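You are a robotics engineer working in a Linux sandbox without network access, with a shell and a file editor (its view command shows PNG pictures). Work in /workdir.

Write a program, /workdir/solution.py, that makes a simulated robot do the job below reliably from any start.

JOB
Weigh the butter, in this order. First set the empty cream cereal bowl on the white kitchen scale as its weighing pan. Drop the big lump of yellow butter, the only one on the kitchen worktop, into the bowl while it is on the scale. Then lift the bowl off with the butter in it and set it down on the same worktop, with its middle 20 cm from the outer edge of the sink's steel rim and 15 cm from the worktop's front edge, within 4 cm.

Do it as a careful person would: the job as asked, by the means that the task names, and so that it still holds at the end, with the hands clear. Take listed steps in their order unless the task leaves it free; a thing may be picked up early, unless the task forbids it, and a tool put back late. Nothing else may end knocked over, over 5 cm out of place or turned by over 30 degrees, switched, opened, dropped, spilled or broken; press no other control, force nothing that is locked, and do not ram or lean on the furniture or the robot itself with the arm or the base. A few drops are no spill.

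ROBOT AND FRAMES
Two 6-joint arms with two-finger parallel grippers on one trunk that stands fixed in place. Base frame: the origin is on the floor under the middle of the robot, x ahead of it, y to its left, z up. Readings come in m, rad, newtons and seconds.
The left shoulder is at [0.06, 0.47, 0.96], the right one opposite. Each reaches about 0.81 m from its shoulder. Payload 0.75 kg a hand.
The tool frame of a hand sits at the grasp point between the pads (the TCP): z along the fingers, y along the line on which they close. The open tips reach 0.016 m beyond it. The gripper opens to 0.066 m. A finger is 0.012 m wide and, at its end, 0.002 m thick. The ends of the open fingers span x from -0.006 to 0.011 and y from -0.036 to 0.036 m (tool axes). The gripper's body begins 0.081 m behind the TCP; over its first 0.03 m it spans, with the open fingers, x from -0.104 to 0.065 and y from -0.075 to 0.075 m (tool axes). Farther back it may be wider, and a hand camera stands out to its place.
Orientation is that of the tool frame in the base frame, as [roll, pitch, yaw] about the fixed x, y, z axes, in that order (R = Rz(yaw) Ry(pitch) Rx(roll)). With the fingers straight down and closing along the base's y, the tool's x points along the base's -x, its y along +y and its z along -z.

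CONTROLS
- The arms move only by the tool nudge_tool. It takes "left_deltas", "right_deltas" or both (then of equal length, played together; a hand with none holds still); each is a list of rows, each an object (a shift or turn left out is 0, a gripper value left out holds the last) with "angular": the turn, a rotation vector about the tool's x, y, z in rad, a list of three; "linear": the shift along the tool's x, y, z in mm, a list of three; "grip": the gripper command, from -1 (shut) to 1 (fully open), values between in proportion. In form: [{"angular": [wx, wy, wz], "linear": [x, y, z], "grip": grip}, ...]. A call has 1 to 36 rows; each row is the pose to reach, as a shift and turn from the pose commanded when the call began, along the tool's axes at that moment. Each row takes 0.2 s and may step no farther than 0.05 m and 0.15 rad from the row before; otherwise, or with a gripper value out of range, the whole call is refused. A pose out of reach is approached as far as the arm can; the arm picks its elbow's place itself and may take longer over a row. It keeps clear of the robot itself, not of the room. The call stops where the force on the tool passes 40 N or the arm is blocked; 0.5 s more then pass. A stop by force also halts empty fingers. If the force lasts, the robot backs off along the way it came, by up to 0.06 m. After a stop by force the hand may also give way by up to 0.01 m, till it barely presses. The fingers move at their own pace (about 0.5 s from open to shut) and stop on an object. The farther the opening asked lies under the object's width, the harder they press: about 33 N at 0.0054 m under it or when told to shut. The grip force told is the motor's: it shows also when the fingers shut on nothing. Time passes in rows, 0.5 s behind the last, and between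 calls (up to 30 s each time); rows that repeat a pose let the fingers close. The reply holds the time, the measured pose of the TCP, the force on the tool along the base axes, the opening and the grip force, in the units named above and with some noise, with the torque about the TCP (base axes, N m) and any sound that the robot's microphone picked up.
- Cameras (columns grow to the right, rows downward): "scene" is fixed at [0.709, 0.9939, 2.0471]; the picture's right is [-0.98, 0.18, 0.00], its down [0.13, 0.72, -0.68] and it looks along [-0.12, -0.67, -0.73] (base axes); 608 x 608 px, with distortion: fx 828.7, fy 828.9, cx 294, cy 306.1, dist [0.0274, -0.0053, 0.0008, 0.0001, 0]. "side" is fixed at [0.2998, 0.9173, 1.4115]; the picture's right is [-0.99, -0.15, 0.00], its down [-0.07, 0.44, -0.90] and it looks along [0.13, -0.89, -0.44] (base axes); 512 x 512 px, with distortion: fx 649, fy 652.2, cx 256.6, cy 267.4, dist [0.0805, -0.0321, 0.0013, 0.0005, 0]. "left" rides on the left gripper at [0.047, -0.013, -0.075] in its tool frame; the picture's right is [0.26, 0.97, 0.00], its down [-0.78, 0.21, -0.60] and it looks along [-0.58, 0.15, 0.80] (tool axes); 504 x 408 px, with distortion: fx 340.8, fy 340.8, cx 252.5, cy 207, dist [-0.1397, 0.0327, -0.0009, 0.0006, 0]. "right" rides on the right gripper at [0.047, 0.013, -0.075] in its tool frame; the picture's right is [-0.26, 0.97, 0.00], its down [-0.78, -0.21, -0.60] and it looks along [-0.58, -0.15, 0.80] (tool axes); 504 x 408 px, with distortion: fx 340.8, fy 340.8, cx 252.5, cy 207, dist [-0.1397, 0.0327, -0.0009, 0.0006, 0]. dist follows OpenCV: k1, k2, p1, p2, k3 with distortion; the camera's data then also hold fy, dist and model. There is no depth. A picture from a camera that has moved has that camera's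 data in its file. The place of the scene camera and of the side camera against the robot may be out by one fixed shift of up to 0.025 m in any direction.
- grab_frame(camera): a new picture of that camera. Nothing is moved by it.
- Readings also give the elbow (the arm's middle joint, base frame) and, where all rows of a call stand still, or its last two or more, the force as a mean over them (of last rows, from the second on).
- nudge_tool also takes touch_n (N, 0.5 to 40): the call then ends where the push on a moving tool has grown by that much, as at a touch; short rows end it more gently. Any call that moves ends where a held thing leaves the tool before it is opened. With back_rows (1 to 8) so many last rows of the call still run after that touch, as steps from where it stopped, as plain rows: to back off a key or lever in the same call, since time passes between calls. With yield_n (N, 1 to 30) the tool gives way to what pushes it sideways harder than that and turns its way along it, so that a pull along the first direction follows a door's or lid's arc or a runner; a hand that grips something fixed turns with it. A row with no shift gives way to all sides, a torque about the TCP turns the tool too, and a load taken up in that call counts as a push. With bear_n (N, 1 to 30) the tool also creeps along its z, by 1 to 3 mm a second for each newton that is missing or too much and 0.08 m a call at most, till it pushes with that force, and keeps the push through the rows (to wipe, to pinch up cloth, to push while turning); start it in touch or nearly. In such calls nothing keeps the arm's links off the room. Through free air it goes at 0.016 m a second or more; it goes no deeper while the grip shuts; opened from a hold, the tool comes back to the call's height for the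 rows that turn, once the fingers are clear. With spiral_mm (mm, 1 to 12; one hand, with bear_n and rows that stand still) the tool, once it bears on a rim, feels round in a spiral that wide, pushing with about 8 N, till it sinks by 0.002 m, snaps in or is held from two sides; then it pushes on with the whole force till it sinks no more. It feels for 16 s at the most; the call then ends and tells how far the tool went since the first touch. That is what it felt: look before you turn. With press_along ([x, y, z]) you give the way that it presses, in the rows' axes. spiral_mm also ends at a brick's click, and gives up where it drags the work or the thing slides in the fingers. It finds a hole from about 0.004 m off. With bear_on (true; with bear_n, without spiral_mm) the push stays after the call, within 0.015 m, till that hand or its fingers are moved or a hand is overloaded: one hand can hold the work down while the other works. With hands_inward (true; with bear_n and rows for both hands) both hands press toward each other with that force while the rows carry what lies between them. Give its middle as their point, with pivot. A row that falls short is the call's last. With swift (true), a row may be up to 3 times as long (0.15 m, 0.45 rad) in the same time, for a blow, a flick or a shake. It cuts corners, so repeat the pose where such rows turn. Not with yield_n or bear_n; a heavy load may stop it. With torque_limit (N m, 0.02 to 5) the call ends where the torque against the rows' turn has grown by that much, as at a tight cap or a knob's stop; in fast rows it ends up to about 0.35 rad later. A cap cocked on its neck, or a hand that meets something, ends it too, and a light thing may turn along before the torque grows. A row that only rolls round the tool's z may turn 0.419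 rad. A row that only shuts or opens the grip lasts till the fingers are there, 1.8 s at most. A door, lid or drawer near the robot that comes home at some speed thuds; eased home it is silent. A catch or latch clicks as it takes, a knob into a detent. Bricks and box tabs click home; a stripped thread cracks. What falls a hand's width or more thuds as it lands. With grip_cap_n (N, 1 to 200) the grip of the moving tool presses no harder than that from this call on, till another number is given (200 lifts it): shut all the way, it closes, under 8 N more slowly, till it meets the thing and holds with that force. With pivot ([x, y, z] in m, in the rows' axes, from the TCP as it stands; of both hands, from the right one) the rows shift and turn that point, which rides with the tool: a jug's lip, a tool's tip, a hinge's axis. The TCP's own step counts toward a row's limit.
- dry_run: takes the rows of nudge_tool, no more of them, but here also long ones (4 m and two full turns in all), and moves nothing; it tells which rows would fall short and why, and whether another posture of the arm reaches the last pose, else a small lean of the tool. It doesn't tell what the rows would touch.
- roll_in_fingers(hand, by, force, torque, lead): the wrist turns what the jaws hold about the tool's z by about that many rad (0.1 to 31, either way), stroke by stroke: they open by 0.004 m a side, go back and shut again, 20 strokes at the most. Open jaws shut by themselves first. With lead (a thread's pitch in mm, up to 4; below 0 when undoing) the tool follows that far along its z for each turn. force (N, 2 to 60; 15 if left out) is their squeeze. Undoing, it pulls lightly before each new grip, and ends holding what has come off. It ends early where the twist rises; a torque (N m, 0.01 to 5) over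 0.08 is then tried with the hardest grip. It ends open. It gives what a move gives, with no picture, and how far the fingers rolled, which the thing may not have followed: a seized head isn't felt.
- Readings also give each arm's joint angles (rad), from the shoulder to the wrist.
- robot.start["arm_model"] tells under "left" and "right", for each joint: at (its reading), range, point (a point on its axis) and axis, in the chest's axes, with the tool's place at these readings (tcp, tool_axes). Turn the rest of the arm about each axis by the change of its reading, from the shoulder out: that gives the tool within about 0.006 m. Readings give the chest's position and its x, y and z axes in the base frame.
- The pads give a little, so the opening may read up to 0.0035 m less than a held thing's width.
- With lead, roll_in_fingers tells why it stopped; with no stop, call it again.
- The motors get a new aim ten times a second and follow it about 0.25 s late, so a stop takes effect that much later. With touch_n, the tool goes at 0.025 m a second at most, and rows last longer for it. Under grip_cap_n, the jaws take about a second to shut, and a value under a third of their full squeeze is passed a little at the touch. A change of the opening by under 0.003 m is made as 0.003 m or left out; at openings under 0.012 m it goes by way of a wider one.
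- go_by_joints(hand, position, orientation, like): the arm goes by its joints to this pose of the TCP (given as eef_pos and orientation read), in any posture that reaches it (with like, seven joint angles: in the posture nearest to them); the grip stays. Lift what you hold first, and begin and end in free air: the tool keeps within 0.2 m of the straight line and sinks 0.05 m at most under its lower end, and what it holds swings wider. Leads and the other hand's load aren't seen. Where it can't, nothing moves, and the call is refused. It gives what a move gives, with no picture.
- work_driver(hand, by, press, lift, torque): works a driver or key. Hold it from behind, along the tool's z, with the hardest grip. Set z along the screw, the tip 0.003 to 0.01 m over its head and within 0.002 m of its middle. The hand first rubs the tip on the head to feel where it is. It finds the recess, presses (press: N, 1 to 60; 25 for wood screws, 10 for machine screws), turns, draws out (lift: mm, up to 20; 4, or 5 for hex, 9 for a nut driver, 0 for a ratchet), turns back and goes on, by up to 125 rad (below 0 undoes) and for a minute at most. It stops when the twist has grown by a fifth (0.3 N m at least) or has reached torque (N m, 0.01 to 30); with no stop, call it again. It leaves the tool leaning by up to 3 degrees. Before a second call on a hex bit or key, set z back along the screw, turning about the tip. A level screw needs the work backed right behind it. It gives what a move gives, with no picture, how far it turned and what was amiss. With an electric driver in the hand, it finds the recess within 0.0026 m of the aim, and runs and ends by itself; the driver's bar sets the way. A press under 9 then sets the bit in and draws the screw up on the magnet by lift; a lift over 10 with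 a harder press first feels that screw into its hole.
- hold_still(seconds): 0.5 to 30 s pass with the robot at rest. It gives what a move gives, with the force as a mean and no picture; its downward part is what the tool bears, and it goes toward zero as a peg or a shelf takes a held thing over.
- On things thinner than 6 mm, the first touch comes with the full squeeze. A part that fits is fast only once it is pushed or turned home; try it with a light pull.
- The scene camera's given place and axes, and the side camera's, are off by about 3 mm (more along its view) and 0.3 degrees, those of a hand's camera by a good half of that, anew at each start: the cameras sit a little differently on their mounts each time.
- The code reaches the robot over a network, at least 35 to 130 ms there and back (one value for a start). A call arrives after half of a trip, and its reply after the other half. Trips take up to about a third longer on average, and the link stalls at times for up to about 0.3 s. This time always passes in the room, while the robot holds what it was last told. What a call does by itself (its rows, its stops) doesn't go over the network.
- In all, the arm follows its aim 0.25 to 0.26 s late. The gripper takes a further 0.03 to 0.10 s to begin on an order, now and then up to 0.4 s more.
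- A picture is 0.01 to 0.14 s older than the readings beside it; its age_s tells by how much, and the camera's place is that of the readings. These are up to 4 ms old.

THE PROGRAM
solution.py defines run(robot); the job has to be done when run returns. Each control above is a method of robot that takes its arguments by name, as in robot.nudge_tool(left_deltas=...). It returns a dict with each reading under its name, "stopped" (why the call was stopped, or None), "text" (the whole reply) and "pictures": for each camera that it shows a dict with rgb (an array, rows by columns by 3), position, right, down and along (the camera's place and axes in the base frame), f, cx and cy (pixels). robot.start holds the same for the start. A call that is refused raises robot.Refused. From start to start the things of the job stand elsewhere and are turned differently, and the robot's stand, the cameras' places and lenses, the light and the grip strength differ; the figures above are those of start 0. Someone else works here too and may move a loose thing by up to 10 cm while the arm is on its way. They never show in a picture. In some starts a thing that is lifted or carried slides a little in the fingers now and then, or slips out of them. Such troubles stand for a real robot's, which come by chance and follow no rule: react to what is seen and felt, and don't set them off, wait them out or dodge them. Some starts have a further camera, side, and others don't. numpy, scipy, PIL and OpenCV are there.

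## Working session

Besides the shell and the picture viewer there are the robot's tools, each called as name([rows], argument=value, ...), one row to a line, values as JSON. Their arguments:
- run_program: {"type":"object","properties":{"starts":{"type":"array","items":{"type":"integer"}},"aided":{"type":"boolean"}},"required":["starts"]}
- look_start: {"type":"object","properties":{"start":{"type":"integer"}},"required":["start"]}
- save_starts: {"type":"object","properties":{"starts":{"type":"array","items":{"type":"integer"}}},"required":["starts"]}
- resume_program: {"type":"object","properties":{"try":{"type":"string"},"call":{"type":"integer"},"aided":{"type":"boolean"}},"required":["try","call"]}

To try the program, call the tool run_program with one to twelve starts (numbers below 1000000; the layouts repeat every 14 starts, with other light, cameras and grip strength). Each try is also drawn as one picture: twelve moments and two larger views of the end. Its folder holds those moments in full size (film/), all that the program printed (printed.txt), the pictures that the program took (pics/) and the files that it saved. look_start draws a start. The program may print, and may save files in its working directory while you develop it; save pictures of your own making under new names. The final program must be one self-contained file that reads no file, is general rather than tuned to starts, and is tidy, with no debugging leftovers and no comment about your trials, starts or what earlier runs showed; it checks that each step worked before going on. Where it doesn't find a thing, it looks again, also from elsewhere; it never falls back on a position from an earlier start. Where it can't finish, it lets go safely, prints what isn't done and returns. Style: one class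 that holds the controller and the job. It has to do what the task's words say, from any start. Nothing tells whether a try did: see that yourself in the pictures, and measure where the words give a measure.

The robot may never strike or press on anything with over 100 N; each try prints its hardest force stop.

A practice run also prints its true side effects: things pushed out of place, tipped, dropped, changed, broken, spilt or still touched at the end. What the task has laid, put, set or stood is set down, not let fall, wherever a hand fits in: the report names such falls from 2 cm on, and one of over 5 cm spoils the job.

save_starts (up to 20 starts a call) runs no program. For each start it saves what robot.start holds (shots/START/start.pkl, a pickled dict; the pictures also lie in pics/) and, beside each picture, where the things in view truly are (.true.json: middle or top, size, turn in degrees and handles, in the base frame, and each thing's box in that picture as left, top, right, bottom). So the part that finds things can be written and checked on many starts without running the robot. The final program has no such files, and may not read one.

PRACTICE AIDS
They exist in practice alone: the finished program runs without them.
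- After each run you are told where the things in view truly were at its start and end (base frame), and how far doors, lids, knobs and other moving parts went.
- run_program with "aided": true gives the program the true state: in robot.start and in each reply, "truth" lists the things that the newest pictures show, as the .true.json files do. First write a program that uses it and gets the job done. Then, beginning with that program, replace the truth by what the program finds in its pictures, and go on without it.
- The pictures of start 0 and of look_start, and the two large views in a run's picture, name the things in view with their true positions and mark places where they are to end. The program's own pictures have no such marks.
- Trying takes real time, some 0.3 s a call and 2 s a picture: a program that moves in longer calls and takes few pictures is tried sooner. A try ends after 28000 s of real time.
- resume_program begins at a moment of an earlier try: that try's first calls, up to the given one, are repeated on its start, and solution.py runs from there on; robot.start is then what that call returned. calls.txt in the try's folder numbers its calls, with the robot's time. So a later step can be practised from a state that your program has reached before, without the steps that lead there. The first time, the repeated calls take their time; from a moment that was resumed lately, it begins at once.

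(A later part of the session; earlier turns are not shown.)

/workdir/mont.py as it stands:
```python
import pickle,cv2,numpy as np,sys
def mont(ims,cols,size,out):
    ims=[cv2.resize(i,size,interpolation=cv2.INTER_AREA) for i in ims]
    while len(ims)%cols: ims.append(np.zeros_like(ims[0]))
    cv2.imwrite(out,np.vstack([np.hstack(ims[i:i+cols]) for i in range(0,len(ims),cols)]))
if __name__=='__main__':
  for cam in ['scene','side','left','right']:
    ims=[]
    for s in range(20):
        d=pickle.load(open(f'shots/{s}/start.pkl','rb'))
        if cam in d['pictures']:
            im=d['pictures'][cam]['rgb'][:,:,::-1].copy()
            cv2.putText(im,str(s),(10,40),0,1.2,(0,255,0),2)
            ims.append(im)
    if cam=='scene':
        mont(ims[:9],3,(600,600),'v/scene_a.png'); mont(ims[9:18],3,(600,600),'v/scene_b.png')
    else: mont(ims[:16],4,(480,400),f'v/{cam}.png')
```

run_program(starts=[5], aided=true)

```text
start 5: the program ran to its end; ended at 99 s after 105 calls; force stops 0; side effects: none; picture: runs/003_start5/film.png
truly, at the start (base frame, m): cereal bowl middle [0.598, 0.248, 0.944], turned -33.0 degrees; kitchen scale pan top [0.618, -0.02, 0.928], turned -90.0 degrees; butter piece middle [0.451, -0.18, 0.939], turned -102.0 degrees; right kitchen unit worktop top [0.688, -0.247, 0.91], turned -90.0 degrees; tea towel middle [0.55, -0.382, 0.913], its own corners [[0.717, -0.496, 0.911], [0.715, -0.491, 0.913], [0.708, -0.492, 0.914], [0.704, -0.492, 0.916]], 26% lying open; oven mode dial middle [0.365, 0.155, 0.806], turned to 0.0 degrees (shut 0.0, open 270.0); cake tin middle [0.6, -0.68, 0.947], turned 90.0 degrees; kitchen scale tare button middle [0.514, -0.075, 0.929], slid to -0.0 (shut 0.0, open 0.002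)
truly, at the end (base frame, m): cereal bowl middle [0.509, 0.201, 0.944], turned -18.0 degrees; kitchen scale pan top [0.618, -0.02, 0.928], turned -90.0 degrees; butter piece middle [0.5, 0.207, 0.935], turned -71.0 degrees; right kitchen unit worktop top [0.688, -0.247, 0.91], turned -90.0 degrees; oven mode dial middle [0.365, 0.155, 0.806], turned to 0.0 degrees (shut 0.0, open 270.0); tea towel middle [0.55, -0.382, 0.913], its own corners [[0.717, -0.496, 0.911], [0.715, -0.491, 0.913], [0.708, -0.492, 0.914], [0.704, -0.492, 0.916]], 26% lying open; oven temperature dial middle [0.365, -0.185, 0.806], turned to 0.0 degrees (shut 0.0, open 260.0); kitchen scale tare button middle [0.514, -0.075, 0.929], slid to -0.0 (shut 0.0, open 0.002)
truly, parts that move: oven mode dial turns from 0 (shut) to 270 (open) degrees: 0 at the start, 0 to 0 on the way, 0 at the end; kitchen scale tare button slides from 0 (shut) to 2 (open) mm: -0 at the start, -0 to -0 on the way, -0 at the end; oven temperature dial turns from 0 (shut) to 260 (open) degrees: 0 at the start, 0 to 0 on the way, 0 at the end
('butter piece', [0.613, 0.021, 0.96], 103)]
lift left err [-10.8   9.5 -30.8] deg [-0.6  0.9  3. ] F None 0.0099 21.1 None 79.3 q3 0.26
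    lift left [('cereal bowl', [0.622, 0.007, 0.966], 8), ('butter piece', [0.613, 0.021, 0.96], 103)]
    lift scene [('cereal bowl', [0.622, 0.007, 0.966], 8), ('butter piece', [0.613, 0.021, 0.96], 103)]
carry left err [-20.7   3.  -47.9] deg [0.9 2.7 3.1] F [14.74, -10.97, -0.78] 0.0099 20.9 None 82.7 q3 1.766
    carry left [('cereal bowl', [0.521, 0.192, 0.946], 3), ('butter piece', [0.51, 0.204, 0.941], 102)]
    carry scene [('cereal bowl', [0.521, 0.192, 0.946], 3), ('butter piece', [0.51, 0.204, 0.941], 102)]
down0.015 left err [-19.4   2.2 -18.6] deg [-1.3 -0.4  3. ] F [1.8, -2.19, 16.27] 0.0103 21.4 None 85.3 q3 1.838
    down0.015 left [('cereal bowl', [0.523, 0.192, 0.951], 13), ('butter piece', [0.513, 0.205, 0.943], 109)]
down0.005 left err [-17.9   1.5 -12.6] deg [-1.7 -1.1  2.9] F [-2.6, 0.0, 18.44] 0.011 20.5 None 86.9 q3 1.852
    down0.005 left [('cereal bowl', [0.524, 0.193, 0.953], 18), ('butter piece', [0.514, 0.205, 0.944], 112)]
down0 left err [-19.1   1.9 -17.1] deg [-1.4 -0.5  3. ] F [-0.6, -0.39, 15.66] 0.0129 21.0 None 88.3 q3 1.864
    down0 left [('cereal bowl', [0.519, 0.196, 0.957], 31), ('butter piece', [0.502, 0.213, 0.941], 102)]
down-0.005 left err [-18.2   1.6 -14.1] deg [-1.6 -0.9  2.9] F [-2.22, -0.1, 17.29] 0.0133 21.3 None 89.8 q3 1.871
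    down-0.005 left [('cereal bowl', [0.519, 0.196, 0.957], 33), ('butter piece', [0.502, 0.212, 0.941], 103)]
down-0.01 left err [-17.2   1.4  -9.7] deg [-1.9 -1.4  3. ] F [-1.16, 0.19, 20.23] 0.0133 20.9 None 91.2 q3 1.876
    down-0.01 left [('cereal bowl', [0.52, 0.195, 0.957], 34), ('butter piece', [0.503, 0.212, 0.941], 103)]
open left err [-16.2   0.7  -7.5] deg [-2.  -1.8  3. ] F [-0.3, 0.49, 0.02] 0.0502 1.5 None 93.0 q3 1.874
    open left [('cereal bowl', [0.537, 0.187, 0.949], 8), ('butter piece', [0.528, 0.192, 0.938], 94)]
back left err [-24.5   7.4 -46. ] deg [-1.2 -0.8  3.3] F [6.32, -3.47, -4.46] 0.0494 0.0 None 94.8 q3 1.955
    back left [('cereal bowl', [0.509, 0.201, 0.944], 0), ('butter piece', [0.5, 0.207, 0.935], 94)]
home left err [-31.2   3.  -48.8] deg [-1.3 -1.2  2.7] F [1.04, -2.33, -7.19] 0.0661 0.1 None 98.5 q3 1.653
    home left [('cereal bowl', [0.509, 0.201, 0.944], 0), ('butter piece', [0.5, 0.207, 0.935], 94)]
    home scene [('cereal bowl', [0.509, 0.201, 0.944], 0), ('butter piece', [0.5, 0.207, 0.935], 94)]
```

```bash
cd /workdir; cat runs/003_start5/printed.txt | sed "s/('cereal bowl', /B/; s/('butter piece', /U/" | awk '/^    /{if($2!="scene")print "      ",substr($0,index($0,"[B")); next} {print}' | head -85 | cut -c1-150
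```

```text
tilt 36
pre0.13 left err [0.5 0.5 3.2] deg [-0.6 -0.1 -0.1] F [4.45, -2.95, 6.25] 0.0502 0.1 None 4.2 q3 1.808
       [B[0.598, 0.248, 0.944], 0), U[0.451, -0.18, 0.939], 0)]
pre0.07 left err [-1.4  1.7  3.5] deg [-0.6 -0.1  0. ] F [-2.94, 1.67, 3.72] 0.0502 0.1 None 5.8 q3 1.815
       [B[0.542, 0.262, 0.944], 0), U[0.451, -0.18, 0.939], 0)]
pre0.04 left err [ 1.2  2.2 -8.2] deg [0.  1.5 0.1] F [14.05, -5.32, 0.81] 0.0502 0.1 None 7.2 q3 2.009
       [B[0.542, 0.262, 0.944], 0), U[0.451, -0.18, 0.939], 0)]
pre0.04 left err [ 0.6  2.2 -8. ] deg [0.  1.5 0. ] F [14.32, -5.24, 1.12] 0.0502 0.1 None 8.4 q3 2.011
       [B[0.542, 0.262, 0.944], 0), U[0.451, -0.18, 0.939], 0)]
pre0 left err [-3.   2.6  0.5] deg [-0.3  0.7 -0.1] F [-11.53, 5.63, -0.7] 0.0502 0.1 None 9.8 q3 1.997
       [B[0.542, 0.262, 0.944], 0), U[0.451, -0.18, 0.939], 0)]
shut left err [-2.6  1.1 -1.3] deg [-0.1  0.7  0. ] F [-8.09, 4.12, 0.33] 0.0091 20.4 None 11.4 q3 1.997
shut left err [-2.6  1.  -1.3] deg [-0.1  0.7  0. ] F [-6.36, 3.07, -0.02] 0.0091 21.3 None 12.6 q3 1.997
       [B[0.547, 0.267, 0.953], 11), U[0.451, -0.18, 0.939], 0)]
lift left err [ -3.5   1.3 -20.9] deg [0.8 2.8 0. ] F [1.57, -0.62, -13.42] 0.0091 21.0 None 14.8 q3 1.897
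       [B[0.547, 0.268, 0.984], 8), U[0.451, -0.18, 0.939], 0)]
carry left err [ 1.4  2.4 -7.6] deg [0.7 1.3 0.3] F [-21.87, 19.24, -10.02] 0.0095 20.8 None 18.6 q3 0.463
       [B[0.629, -0.013, 0.998], 10), U[0.451, -0.18, 0.939], 0)]
down0.015 left err [  2.3   1.2 -18.7] deg [1.1 1.7 0.3] F [26.93, -22.21, 7.42] 0.0091 20.6 None 20.7 q3 0.592
       [B[0.63, -0.015, 0.967], 10), U[0.451, -0.18, 0.939], 0)]
down0.005 left err [ 2.8  0.8 -9.5] deg [0.5 1.  0.3] F [23.63, -19.21, 9.46] 0.0091 21.2 None 22.3 q3 0.641
       [B[0.63, -0.015, 0.968], 11), U[0.451, -0.18, 0.939], 0)]
down0 left err [ 3.1  0.3 -5. ] deg [0.2 0.7 0.2] F [21.74, -18.75, 10.84] 0.0091 21.2 None 23.7 q3 0.654
       [B[0.631, -0.016, 0.968], 11), U[0.451, -0.18, 0.939], 0)]
down-0.005 left err [ 3.1  0.2 -0.5] deg [0.  0.3 0.2] F [19.91, -17.18, 11.83] 0.0091 21.3 None 25.1 q3 0.675
       [B[0.631, -0.016, 0.968], 12), U[0.451, -0.18, 0.939], 0)]
down-0.01 left err [3.1 0.1 4.5] deg [-0.3 -0.   0.2] F [19.25, -15.91, 12.97] 0.0091 20.8 None 26.6 q3 0.693
       [B[0.631, -0.016, 0.968], 12), U[0.451, -0.18, 0.939], 0)]
open left err [ 1.1 -0.3 -4.3] deg [0.2 0.4 0.2] F [13.68, -11.45, 7.48] 0.0498 1.0 None 27.9 q3 0.716
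       [B[0.637, -0.021, 0.962], 1), U[0.451, -0.18, 0.939], 0)]
back left err [  3.4  -2.4 -19.3] deg [1.1 1.5 0.2] F [19.43, -17.81, 4.81] 0.0494 0.1 None 30.0 q3 0.997
       [B[0.622, -0.009, 0.962], 0), U[0.451, -0.18, 0.939], 0)]
home left err [ 3.5 -2.1 -4.8] deg [ 0.2  0.6 -0.3] F [12.72, -8.97, 9.22] 0.0661 0.1 None 33.8 q3 1.325
       [B[0.622, -0.009, 0.962], 0), U[0.451, -0.18, 0.939], 0)]
blook right err [-0.3 -0.7 -2. ] deg [-0.3  0.  -0.3] F [-11.02, -8.52, -8.71] 0.0661 0.1 None 36.5 q3 1.407
       [B[0.622, -0.009, 0.962], 0), U[0.451, -0.18, 0.939], 0)]
b0.12 right err [ 0.5  0.2 -2.1] deg [-0.5  0.2  0.2] F [-18.8, -14.68, -11.85] 0.0661 0.1 None 38.9 q3 0.853
       [B[0.622, -0.009, 0.962], 0), U[0.451, -0.18, 0.939], 0)]
b0.08 right err [ 3.1  2.  -9.7] deg [-1.   0.9  0.2] F [14.49, 11.1, 6.49] 0.0661 0.1 None 40.3 q3 1.018
       [B[0.622, -0.009, 0.962], 0), U[0.451, -0.18, 0.939], 0)]
b0.06 right err [  2.1   1.3 -12.3] deg [-1.2  1.2  0.1] F [17.98, 13.52, 5.14] 0.0661 0.0 None 41.5 q3 1.094
       [B[0.622, -0.009, 0.962], 0), U[0.451, -0.18, 0.939], 0)]
b0.06 right err [  2.    1.1 -12.3] deg [-1.2  1.2  0.1] F [17.94, 13.35, 5.28] 0.0661 0.1 None 42.7 q3 1.096
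       [B[0.622, -0.009, 0.962], 0), U[0.451, -0.18, 0.939], 0)]
b0.04 right err [ 1.9  1.  -9.9] deg [-1.   1.   0.1] F [16.08, 10.93, 4.78] 0.0661 0.1 None 43.9 q3 1.155
       [B[0.622, -0.009, 0.962], 0), U[0.451, -0.18, 0.939], 0)]
b0.0 right err [ 0.9  0.3 -2.6] deg [-0.5  0.2  0.1] F [8.15, 5.88, 4.67] 0.0661 0.0 None 45.3 q3 1.267
       [B[0.622, -0.009, 0.962], 0), U[0.451, -0.18, 0.939], 0)]
shut right err [ 0.8 -0.1 -3.3] deg [-0.6  0.3  0.1] F [4.99, 3.35, 3.44] 0.0338 4.4 None 48.7 q3 1.269
shut right err [ 0.8 -0.1 -3.3] deg [-0.6  0.3  0.1] F [3.46, 1.99, 3.06] 0.0338 4.4 None 49.9 q3 1.269
       [B[0.622, -0.009, 0.962], 0), U[0.451, -0.179, 0.939], 0)]
lift right err [  0.3   0.3 -11.9] deg [-1.2  1.2  0.1] F [-9.61, -7.29, -9.86] 0.0338 4.6 None 52.3 q3 0.96
       [B[0.622, -0.009, 0.962], 0), U[0.45, -0.179, 1.03], 1)]
tilt 52
near right err [ 0.5  3.1 -2.9] deg [-0.9  0.4  0. ] F [4.14, 4.66, 4.88] 0.0338 4.7 None 55.3 q3 1.203
       [B[0.622, -0.009, 0.962], 0), U[0.553, -0.064, 1.055], 52)]
over right err [-0.1  1.  -8.2] deg [-1.1  0.5  0. ] F [-24.95, -19.63, -8.85] 0.0338 4.2 None 57.3 q3 0.513
       [B[0.622, -0.009, 0.962], 0), U[0.614, -0.015, 1.04], 52)]
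in right err [ 2.6  0.  -4.2] deg [-1.  -0.3  0.3] F [19.83, 16.01, 10.52] 0.0338 4.6 None 59.6 q3 0.754
       [B[0.622, -0.01, 0.963], 2), U[0.617, -0.017, 0.989], 53)]
open right err [ 1.6  0.8 -5.3] deg [-1.  -0.2  0.3] F [15.16, 12.65, 7.61] 0.0597 0.1 None 61.0 q3 0.757
       [B[0.62, -0.012, 0.964], 3), U[0.604, -0.036, 0.964], 92)]
out right err [  4.4   4.  -25.2] deg [-1.9  1.1  0.2] F [20.22, 16.23, 1.95] 0.0597 0.1 None 63.0 q3 1.08
       [B[0.622, -0.013, 0.962], 0), U[0.604, -0.035, 0.963], 91)]
home right err [ 3.3  3.5 -1. ] deg [-0.1  0.3  0.1] F [11.18, 6.67, 9.07] 0.0657 0.1 None 66.8 q3 1.489
tilt 27
pre0.13 left err [-8.1  8.1  4.6] deg [-0.3  0.7  3.6] F None 0.0502 0.1 None 70.3 q3 0.312
       [B[0.622, -0.013, 0.962], 0), U[0.604, -0.035, 0.963], 91)]
pre0.07 left err [-7.9  9.   5.2] deg [-0.2  0.8  3.5] F [-0.86, -0.16, 4.73] 0.0502 0.0 None 72.0 q3 0.38
       [B[0.622, -0.013, 0.962], 0), U[0.604, -0.035, 0.963], 91)]
pre0.04 left err [-8.4  8.8 -6.5] deg [0.3 1.6 3.4] F [-6.66, 5.26, -0.25] 0.0502 0.2 None 73.2 q3 0.396
       [B[0.622, -0.013, 0.962], 0), U[0.604, -0.035, 0.963], 91)]
pre0.04 left err [-8.2  9.  -6.7] deg [0.3 1.6 3.4] F [4.84, -5.0, 3.77] 0.0502 0.0 None 74.4 q3 0.396
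       [B[0.622, -0.013, 0.962], 0), U[0.604, -0.035, 0.963], 91)]
pre0 left err [-11.2  11.5   1.6] deg [0.  1.3 3.3] F [-9.73, 7.17, 0.52] 0.0502 0.2 None 75.8 q3 0.257
       [B[0.622, -0.012, 0.962], 0), U[0.604, -0.034, 0.963], 91)]
shut left err [-10.9   9.4   4.2] deg [-0.6  1.   3. ] F [-5.29, 3.69, 2.37] 0.0099 20.7 None 77.2 q3 0.26
shut left err [-10.8   9.4   4.2] deg [-0.6  0.9  3. ] F [-4.46, 2.89, 2.94] 0.0099 20.5 None 78.3 q3 0.26
       [B[0.622, 0.007, 0.966], 8), U[0.613, 0.021, 0.96], 103)]
lift left err [-10.8   9.5 -30.8] deg [-0.6  0.9  3. ] F None 0.0099 21.1 None 79.3 q3 0.26
       [B[0.622, 0.007, 0.966], 8), U[0.613, 0.021, 0.96], 103)]
carry left err [-20.7   3.  -47.9] deg [0.9 2.7 3.1] F [14.74, -10.97, -0.78] 0.0099 20.9 None 82.7 q3 1.766
       [B[0.521, 0.192, 0.946], 3), U[0.51, 0.204, 0.941], 102)]
down0.015 left err [-19.4   2.2 -18.6] deg [-1.3 -0.4  3. ] F [1.8, -2.19, 16.27] 0.0103 21.4 None 85.3 q3 1.838
       [B[0.523, 0.192, 0.951], 13), U[0.513, 0.205, 0.943], 109)]
```

View /workdir/runs/003_start5/film.png

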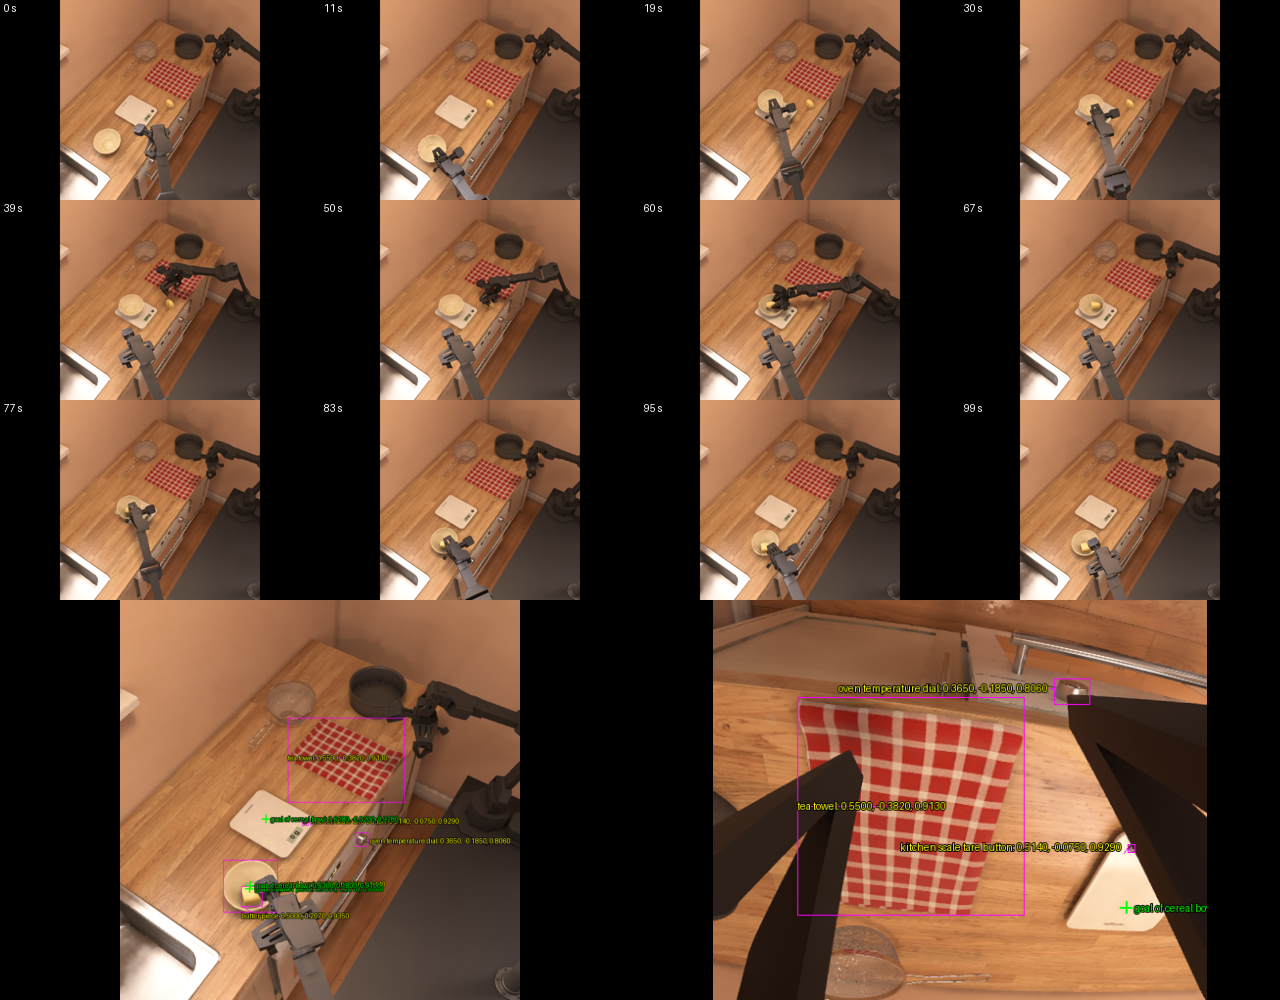

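```bash
cd /workdir; python3 - <<'E'
import pickle,cv2,numpy as np,glob
from mont import mont
L=pickle.load(open('runs/003_start5/log.pkl','rb'))
ims=[]
print([(i,l[0],l[1]) for i,l in enumerate(L)])
for i in [0,3,4,5,8,12,15,16,17,19,21,24,26,28,29,31,33,34,36,40]:
    tag,c,r,_,_=L[i]
    im=r['pictures'][c]['rgb'][:,:,::-1].copy(); cv2.putText(im,f'{i} {tag}',(10,30),0,1,(0,255,0),2); ims.append(im)
mont(ims,4,(400,324),'v/a.png')
E
```

```text
[(0, 'pre0.13', 'left'), (1, 'pre0.07', 'left'), (2, 'pre0.04', 'left'), (3, 'pre0.04', 'left'), (4, 'pre0', 'left'), (5, 'shut', 'left'), (6, 'lift', 'left'), (7, 'lift', 'scene'), (8, 'carry', 'left'), (9, 'carry', 'scene'), (10, 'down0.015', 'left'), (11, 'down0.005', 'left'), (12, 'down0', 'left'), (13, 'down-0.005', 'left'), (14, 'down-0.01', 'left'), (15, 'open', 'left'), (16, 'back', 'left'), (17, 'home', 'left'), (18, 'home', 'scene'), (19, 'blook', 'right'), (20, 'b0.12', 'right'), (21, 'b0.08', 'right'), (22, 'b0.06', 'right'), (23, 'b0.06', 'right'), (24, 'b0.04', 'right'), (25, 'b0.0', 'right'), (26, 'bshut', 'right'), (27, 'blift', 'right'), (28, 'near', 'right'), (29, 'over', 'right'), (30, 'over', 'scene'), (31, 'in', 'right'), (32, 'in', 'scene'), (33, 'bopen', 'right'), (34, 'out', 'right'), (35, 'home', 'scene'), (36, 'pre0.13', 'left'), (37, 'pre0.07', 'left'), (38, 'pre0.04', 'left'), (39, 'pre0.04', 'left'), (40, 'pre0', 'left'), (41, 'shut', 'left'), (42, 'lift', 'left'), (43, 'lift', 'scene'), (44, 'carry', 'left'), (45, 'carry', 'scene'), (46, 'down0.015', 'left'), (47, 'down0.005', 'left'), (48, 'down0', 'left'), (49, 'down-0.005', 'left'), (50, 'down-0.01', 'left'), (51, 'open', 'left'), (52, 'back', 'left'), (53, 'home', 'left'), (54, 'home', 'scene')]
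```

View /workdir/v/a.png

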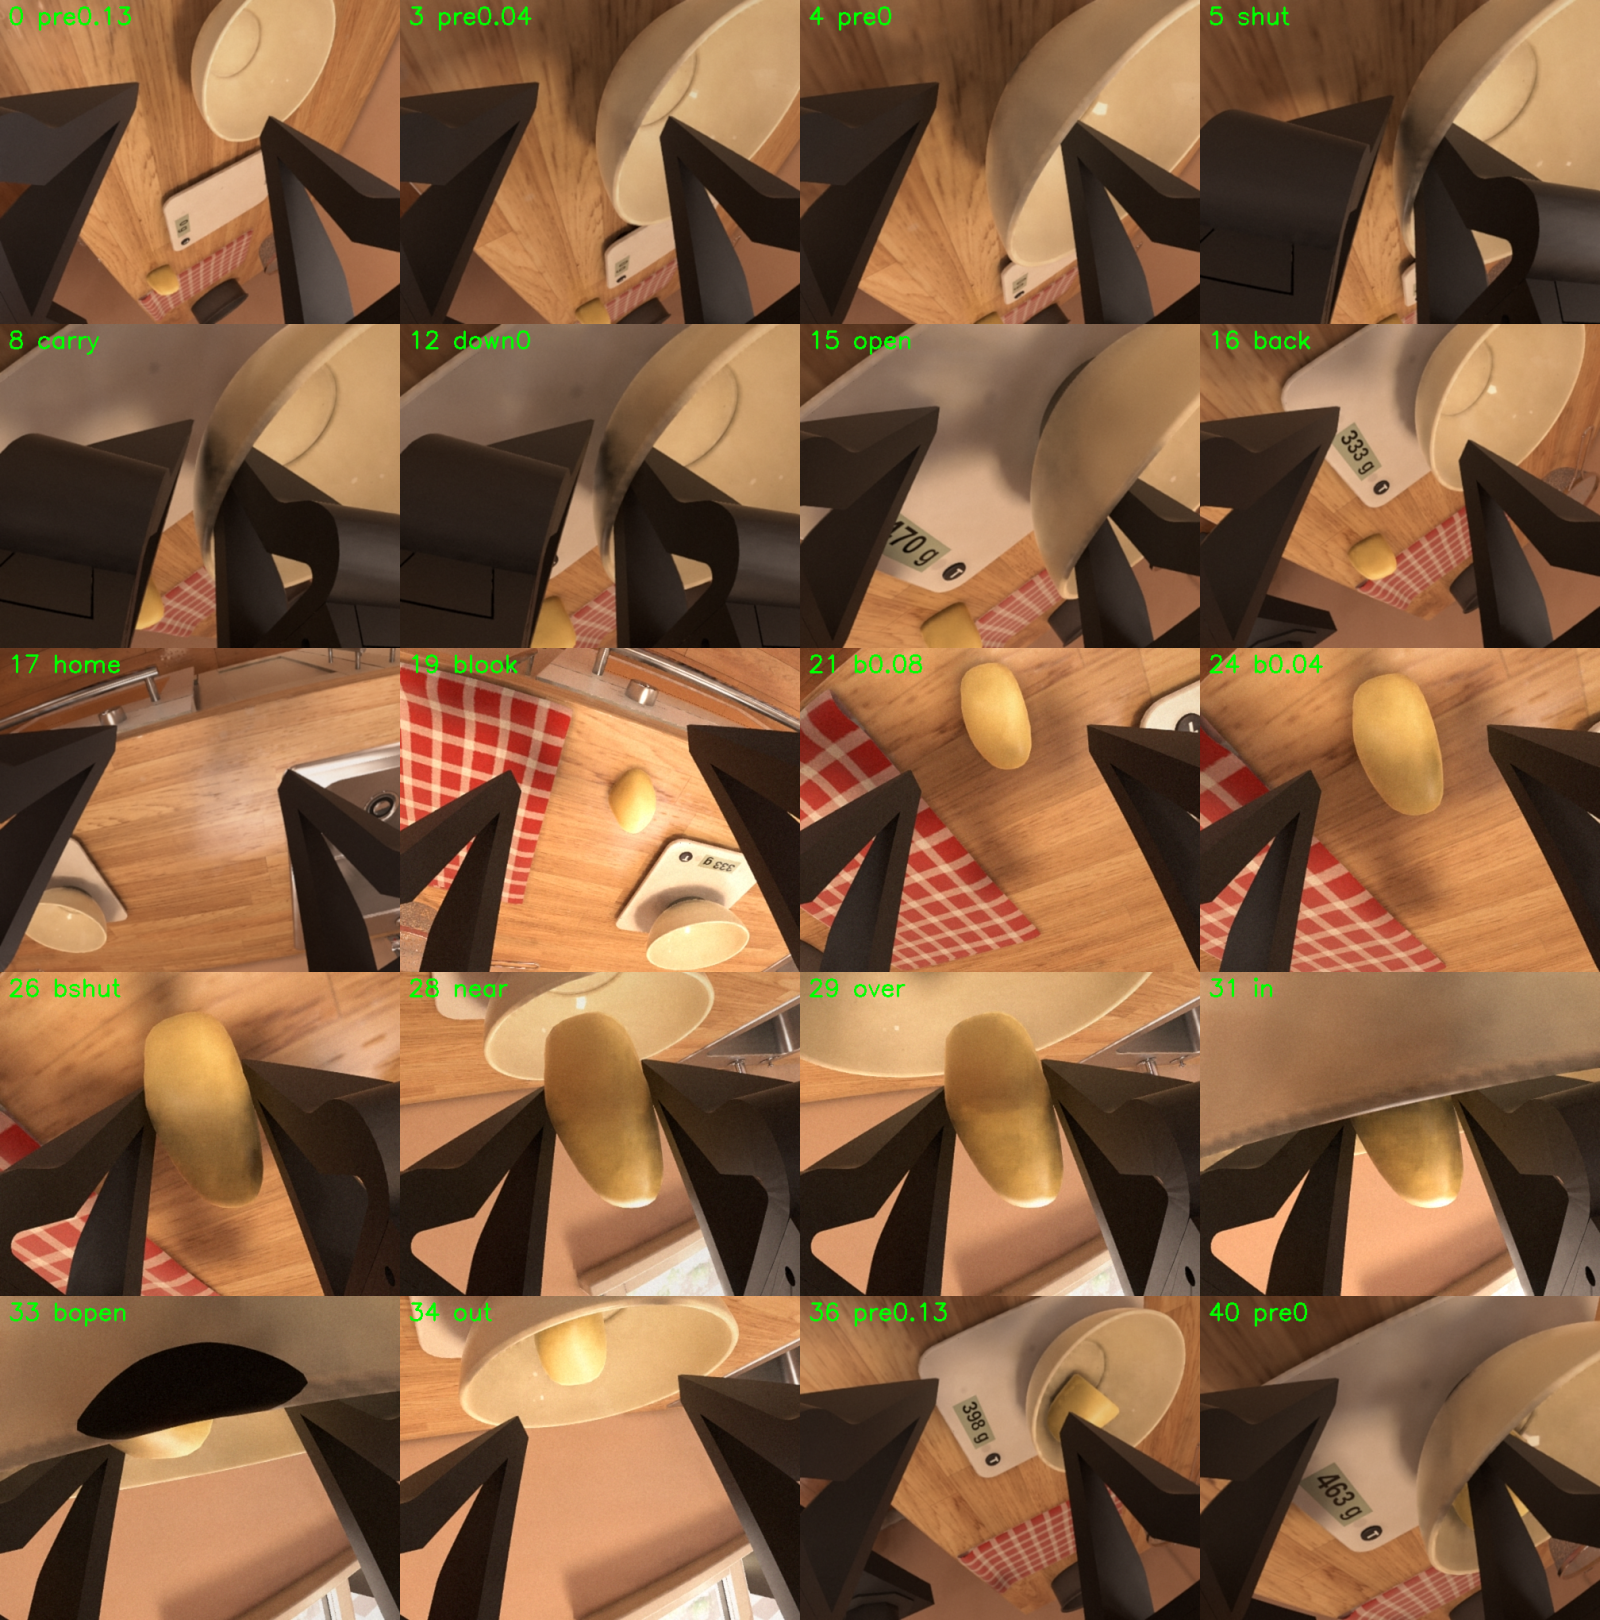

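```bash
cd /workdir; python3 - <<'E'
import pickle
for s in range(20):
    d=pickle.load(open(f'shots/{s}/start.pkl','rb'))
    print(s,[(c,p.get('model'),p['rgb'].shape[:2],round(p['f']),round(float(p.get('dist',[0])[0]),2)) for c,p in d['pictures'].items()])
E
cat > p0.py <<'E'
import numpy as np, cv2
from scipy.spatial.transform import Rotation as Rot
from scipy.optimize import least_squares
def proj(pic,P):
    A=np.array([pic['right'],pic['down'],pic['along']]); c=(P-pic['position'])@A.T
    x,y=c[...,0]/c[...,2],c[...,1]/c[...,2]; k1,k2,p1,p2,k3=pic['dist']; r=x*x+y*y
    s=1+r*(k1+r*(k2+r*k3))
    return np.stack([pic['f']*(x*s+2*p1*x*y+p2*(r+2*x*x))+pic['cx'],pic['fy']*(y*s+p1*(r+2*y*y)+2*p2*x*y)+pic['cy']],-1)
E
python3 - <<'E'
import pickle,cv2,numpy as np
L=pickle.load(open('/workdir/runs/002_start0/log.pkl','rb'))
a=L[1][2]['pictures']['left']['rgb'][100:290,100:310]
b=L[3][2]['pictures']['left']['rgb'][0:190,220:430]
c=pickle.load(open('/workdir/shots/8/start.pkl','rb'))['pictures']['side']['rgb'][300:395,60:165]
d=pickle.load(open('/workdir/shots/6/start.pkl','rb'))['pictures']['side']['rgb'][300:420,128:262]
from mont import mont
mont([cv2.resize(i[:,:,::-1],(630,570),interpolation=cv2.INTER_CUBIC) for i in(a,b,c,d)],2,(630,570),'/workdir/v/a.png')
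E
```

```text
0 [('scene', 'radial', (608, 608), 829, 0.03), ('right', 'radial', (408, 504), 341, -0.14), ('left', 'radial', (408, 504), 341, -0.14), ('side', 'radial', (512, 512), 649, 0.08)]
1 [('scene', 'radial', (608, 608), 531, 0.03), ('right', 'radial', (408, 504), 341, -0.14), ('left', 'radial', (408, 504), 341, -0.14), ('side', 'radial', (512, 512), 681, 0.08)]
2 [('scene', 'radial', (608, 608), 686, 0.03), ('right', 'radial', (408, 504), 341, -0.14), ('left', 'radial', (408, 504), 341, -0.14), ('side', 'radial', (512, 512), 698, 0.08)]
3 [('scene', 'radial', (608, 608), 829, 0.03), ('right', 'radial', (408, 504), 341, -0.14), ('left', 'radial', (408, 504), 341, -0.14), ('side', 'radial', (512, 512), 551, 0.08)]
4 [('scene', 'radial', (608, 608), 625, 0.03), ('right', 'radial', (408, 504), 341, -0.14), ('left', 'radial', (408, 504), 341, -0.14), ('side', 'radial', (512, 512), 698, 0.08)]
5 [('scene', 'radial', (608, 608), 762, 0.03), ('right', 'radial', (408, 504), 341, -0.14), ('left', 'radial', (408, 504), 341, -0.14), ('side', 'radial', (512, 512), 537, 0.08)]
6 [('scene', 'radial', (608, 608), 510, 0.03), ('right', 'radial', (408, 504), 341, -0.14), ('left', 'radial', (408, 504), 341, -0.14), ('side', 'radial', (512, 512), 656, 0.08)]
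7 [('scene', 'radial', (608, 608), 829, 0.03), ('right', 'radial', (408, 504), 341, -0.14), ('left', 'radial', (408, 504), 341, -0.14), ('side', 'radial', (512, 512), 698, 0.08)]
8 [('scene', 'radial', (608, 608), 829, 0.03), ('right', 'radial', (408, 504), 341, -0.14), ('left', 'radial', (408, 504), 341, -0.14), ('side', 'radial', (512, 512), 698, 0.08)]
9 [('scene', 'radial', (608, 608), 829, 0.03), ('right', 'radial', (408, 504), 341, -0.14), ('left', 'radial', (408, 504), 341, -0.14), ('side', 'radial', (512, 512), 698, 0.08)]
10 [('scene', 'radial', (608, 608), 476, 0.03), ('right', 'radial', (408, 504), 341, -0.14), ('left', 'radial', (408, 504), 341, -0.14), ('side', 'radial', (512, 512), 476, 0.08)]
11 [('scene', 'radial', (608, 608), 598, 0.03), ('right', 'radial', (408, 504), 341, -0.14), ('left', 'radial', (408, 504), 341, -0.14), ('side', 'radial', (512, 512), 553, 0.08)]
12 [('scene', 'radial', (608, 608), 829, 0.03), ('right', 'radial', (408, 504), 341, -0.14), ('left', 'radial', (408, 504), 341, -0.14), ('side', 'radial', (512, 512), 622, 0.08)]
13 [('scene', 'radial', (608, 608), 596, 0.03), ('right', 'radial', (408, 504), 341, -0.14), ('left', 'radial', (408, 504), 341, -0.14), ('side', 'radial', (512, 512), 609, 0.08)]
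14 [('scene', 'radial', (608, 608), 677, 0.03), ('right', 'radial', (408, 504), 341, -0.14), ('left', 'radial', (408, 504), 341, -0.14), ('side', 'radial', (512, 512), 698, 0.08)]
15 [('scene', 'radial', (608, 608), 708, 0.03), ('right', 'radial', (408, 504), 341, -0.14), ('left', 'radial', (408, 504), 341, -0.14), ('side', 'radial', (512, 512), 456, 0.08)]
16 [('scene', 'radial', (608, 608), 644, 0.03), ('right', 'radial', (408, 504), 341, -0.14), ('left', 'radial', (408, 504), 341, -0.14), ('side', 'radial', (512, 512), 488, 0.08)]
17 [('scene', 'radial', (608, 608), 726, 0.03), ('right', 'radial', (408, 504), 341, -0.14), ('left', 'radial', (408, 504), 341, -0.14), ('side', 'radial', (512, 512), 698, 0.08)]
18 [('scene', 'radial', (608, 608), 570, 0.03), ('right', 'radial', (408, 504), 341, -0.14), ('left', 'radial', (408, 504), 341, -0.14), ('side', 'radial', (512, 512), 592, 0.08)]
19 [('scene', 'radial', (608, 608), 829, 0.03), ('right', 'radial', (408, 504), 341, -0.14), ('left', 'radial', (408, 504), 341, -0.14), ('side', 'radial', (512, 512), 552, 0.08)]
```

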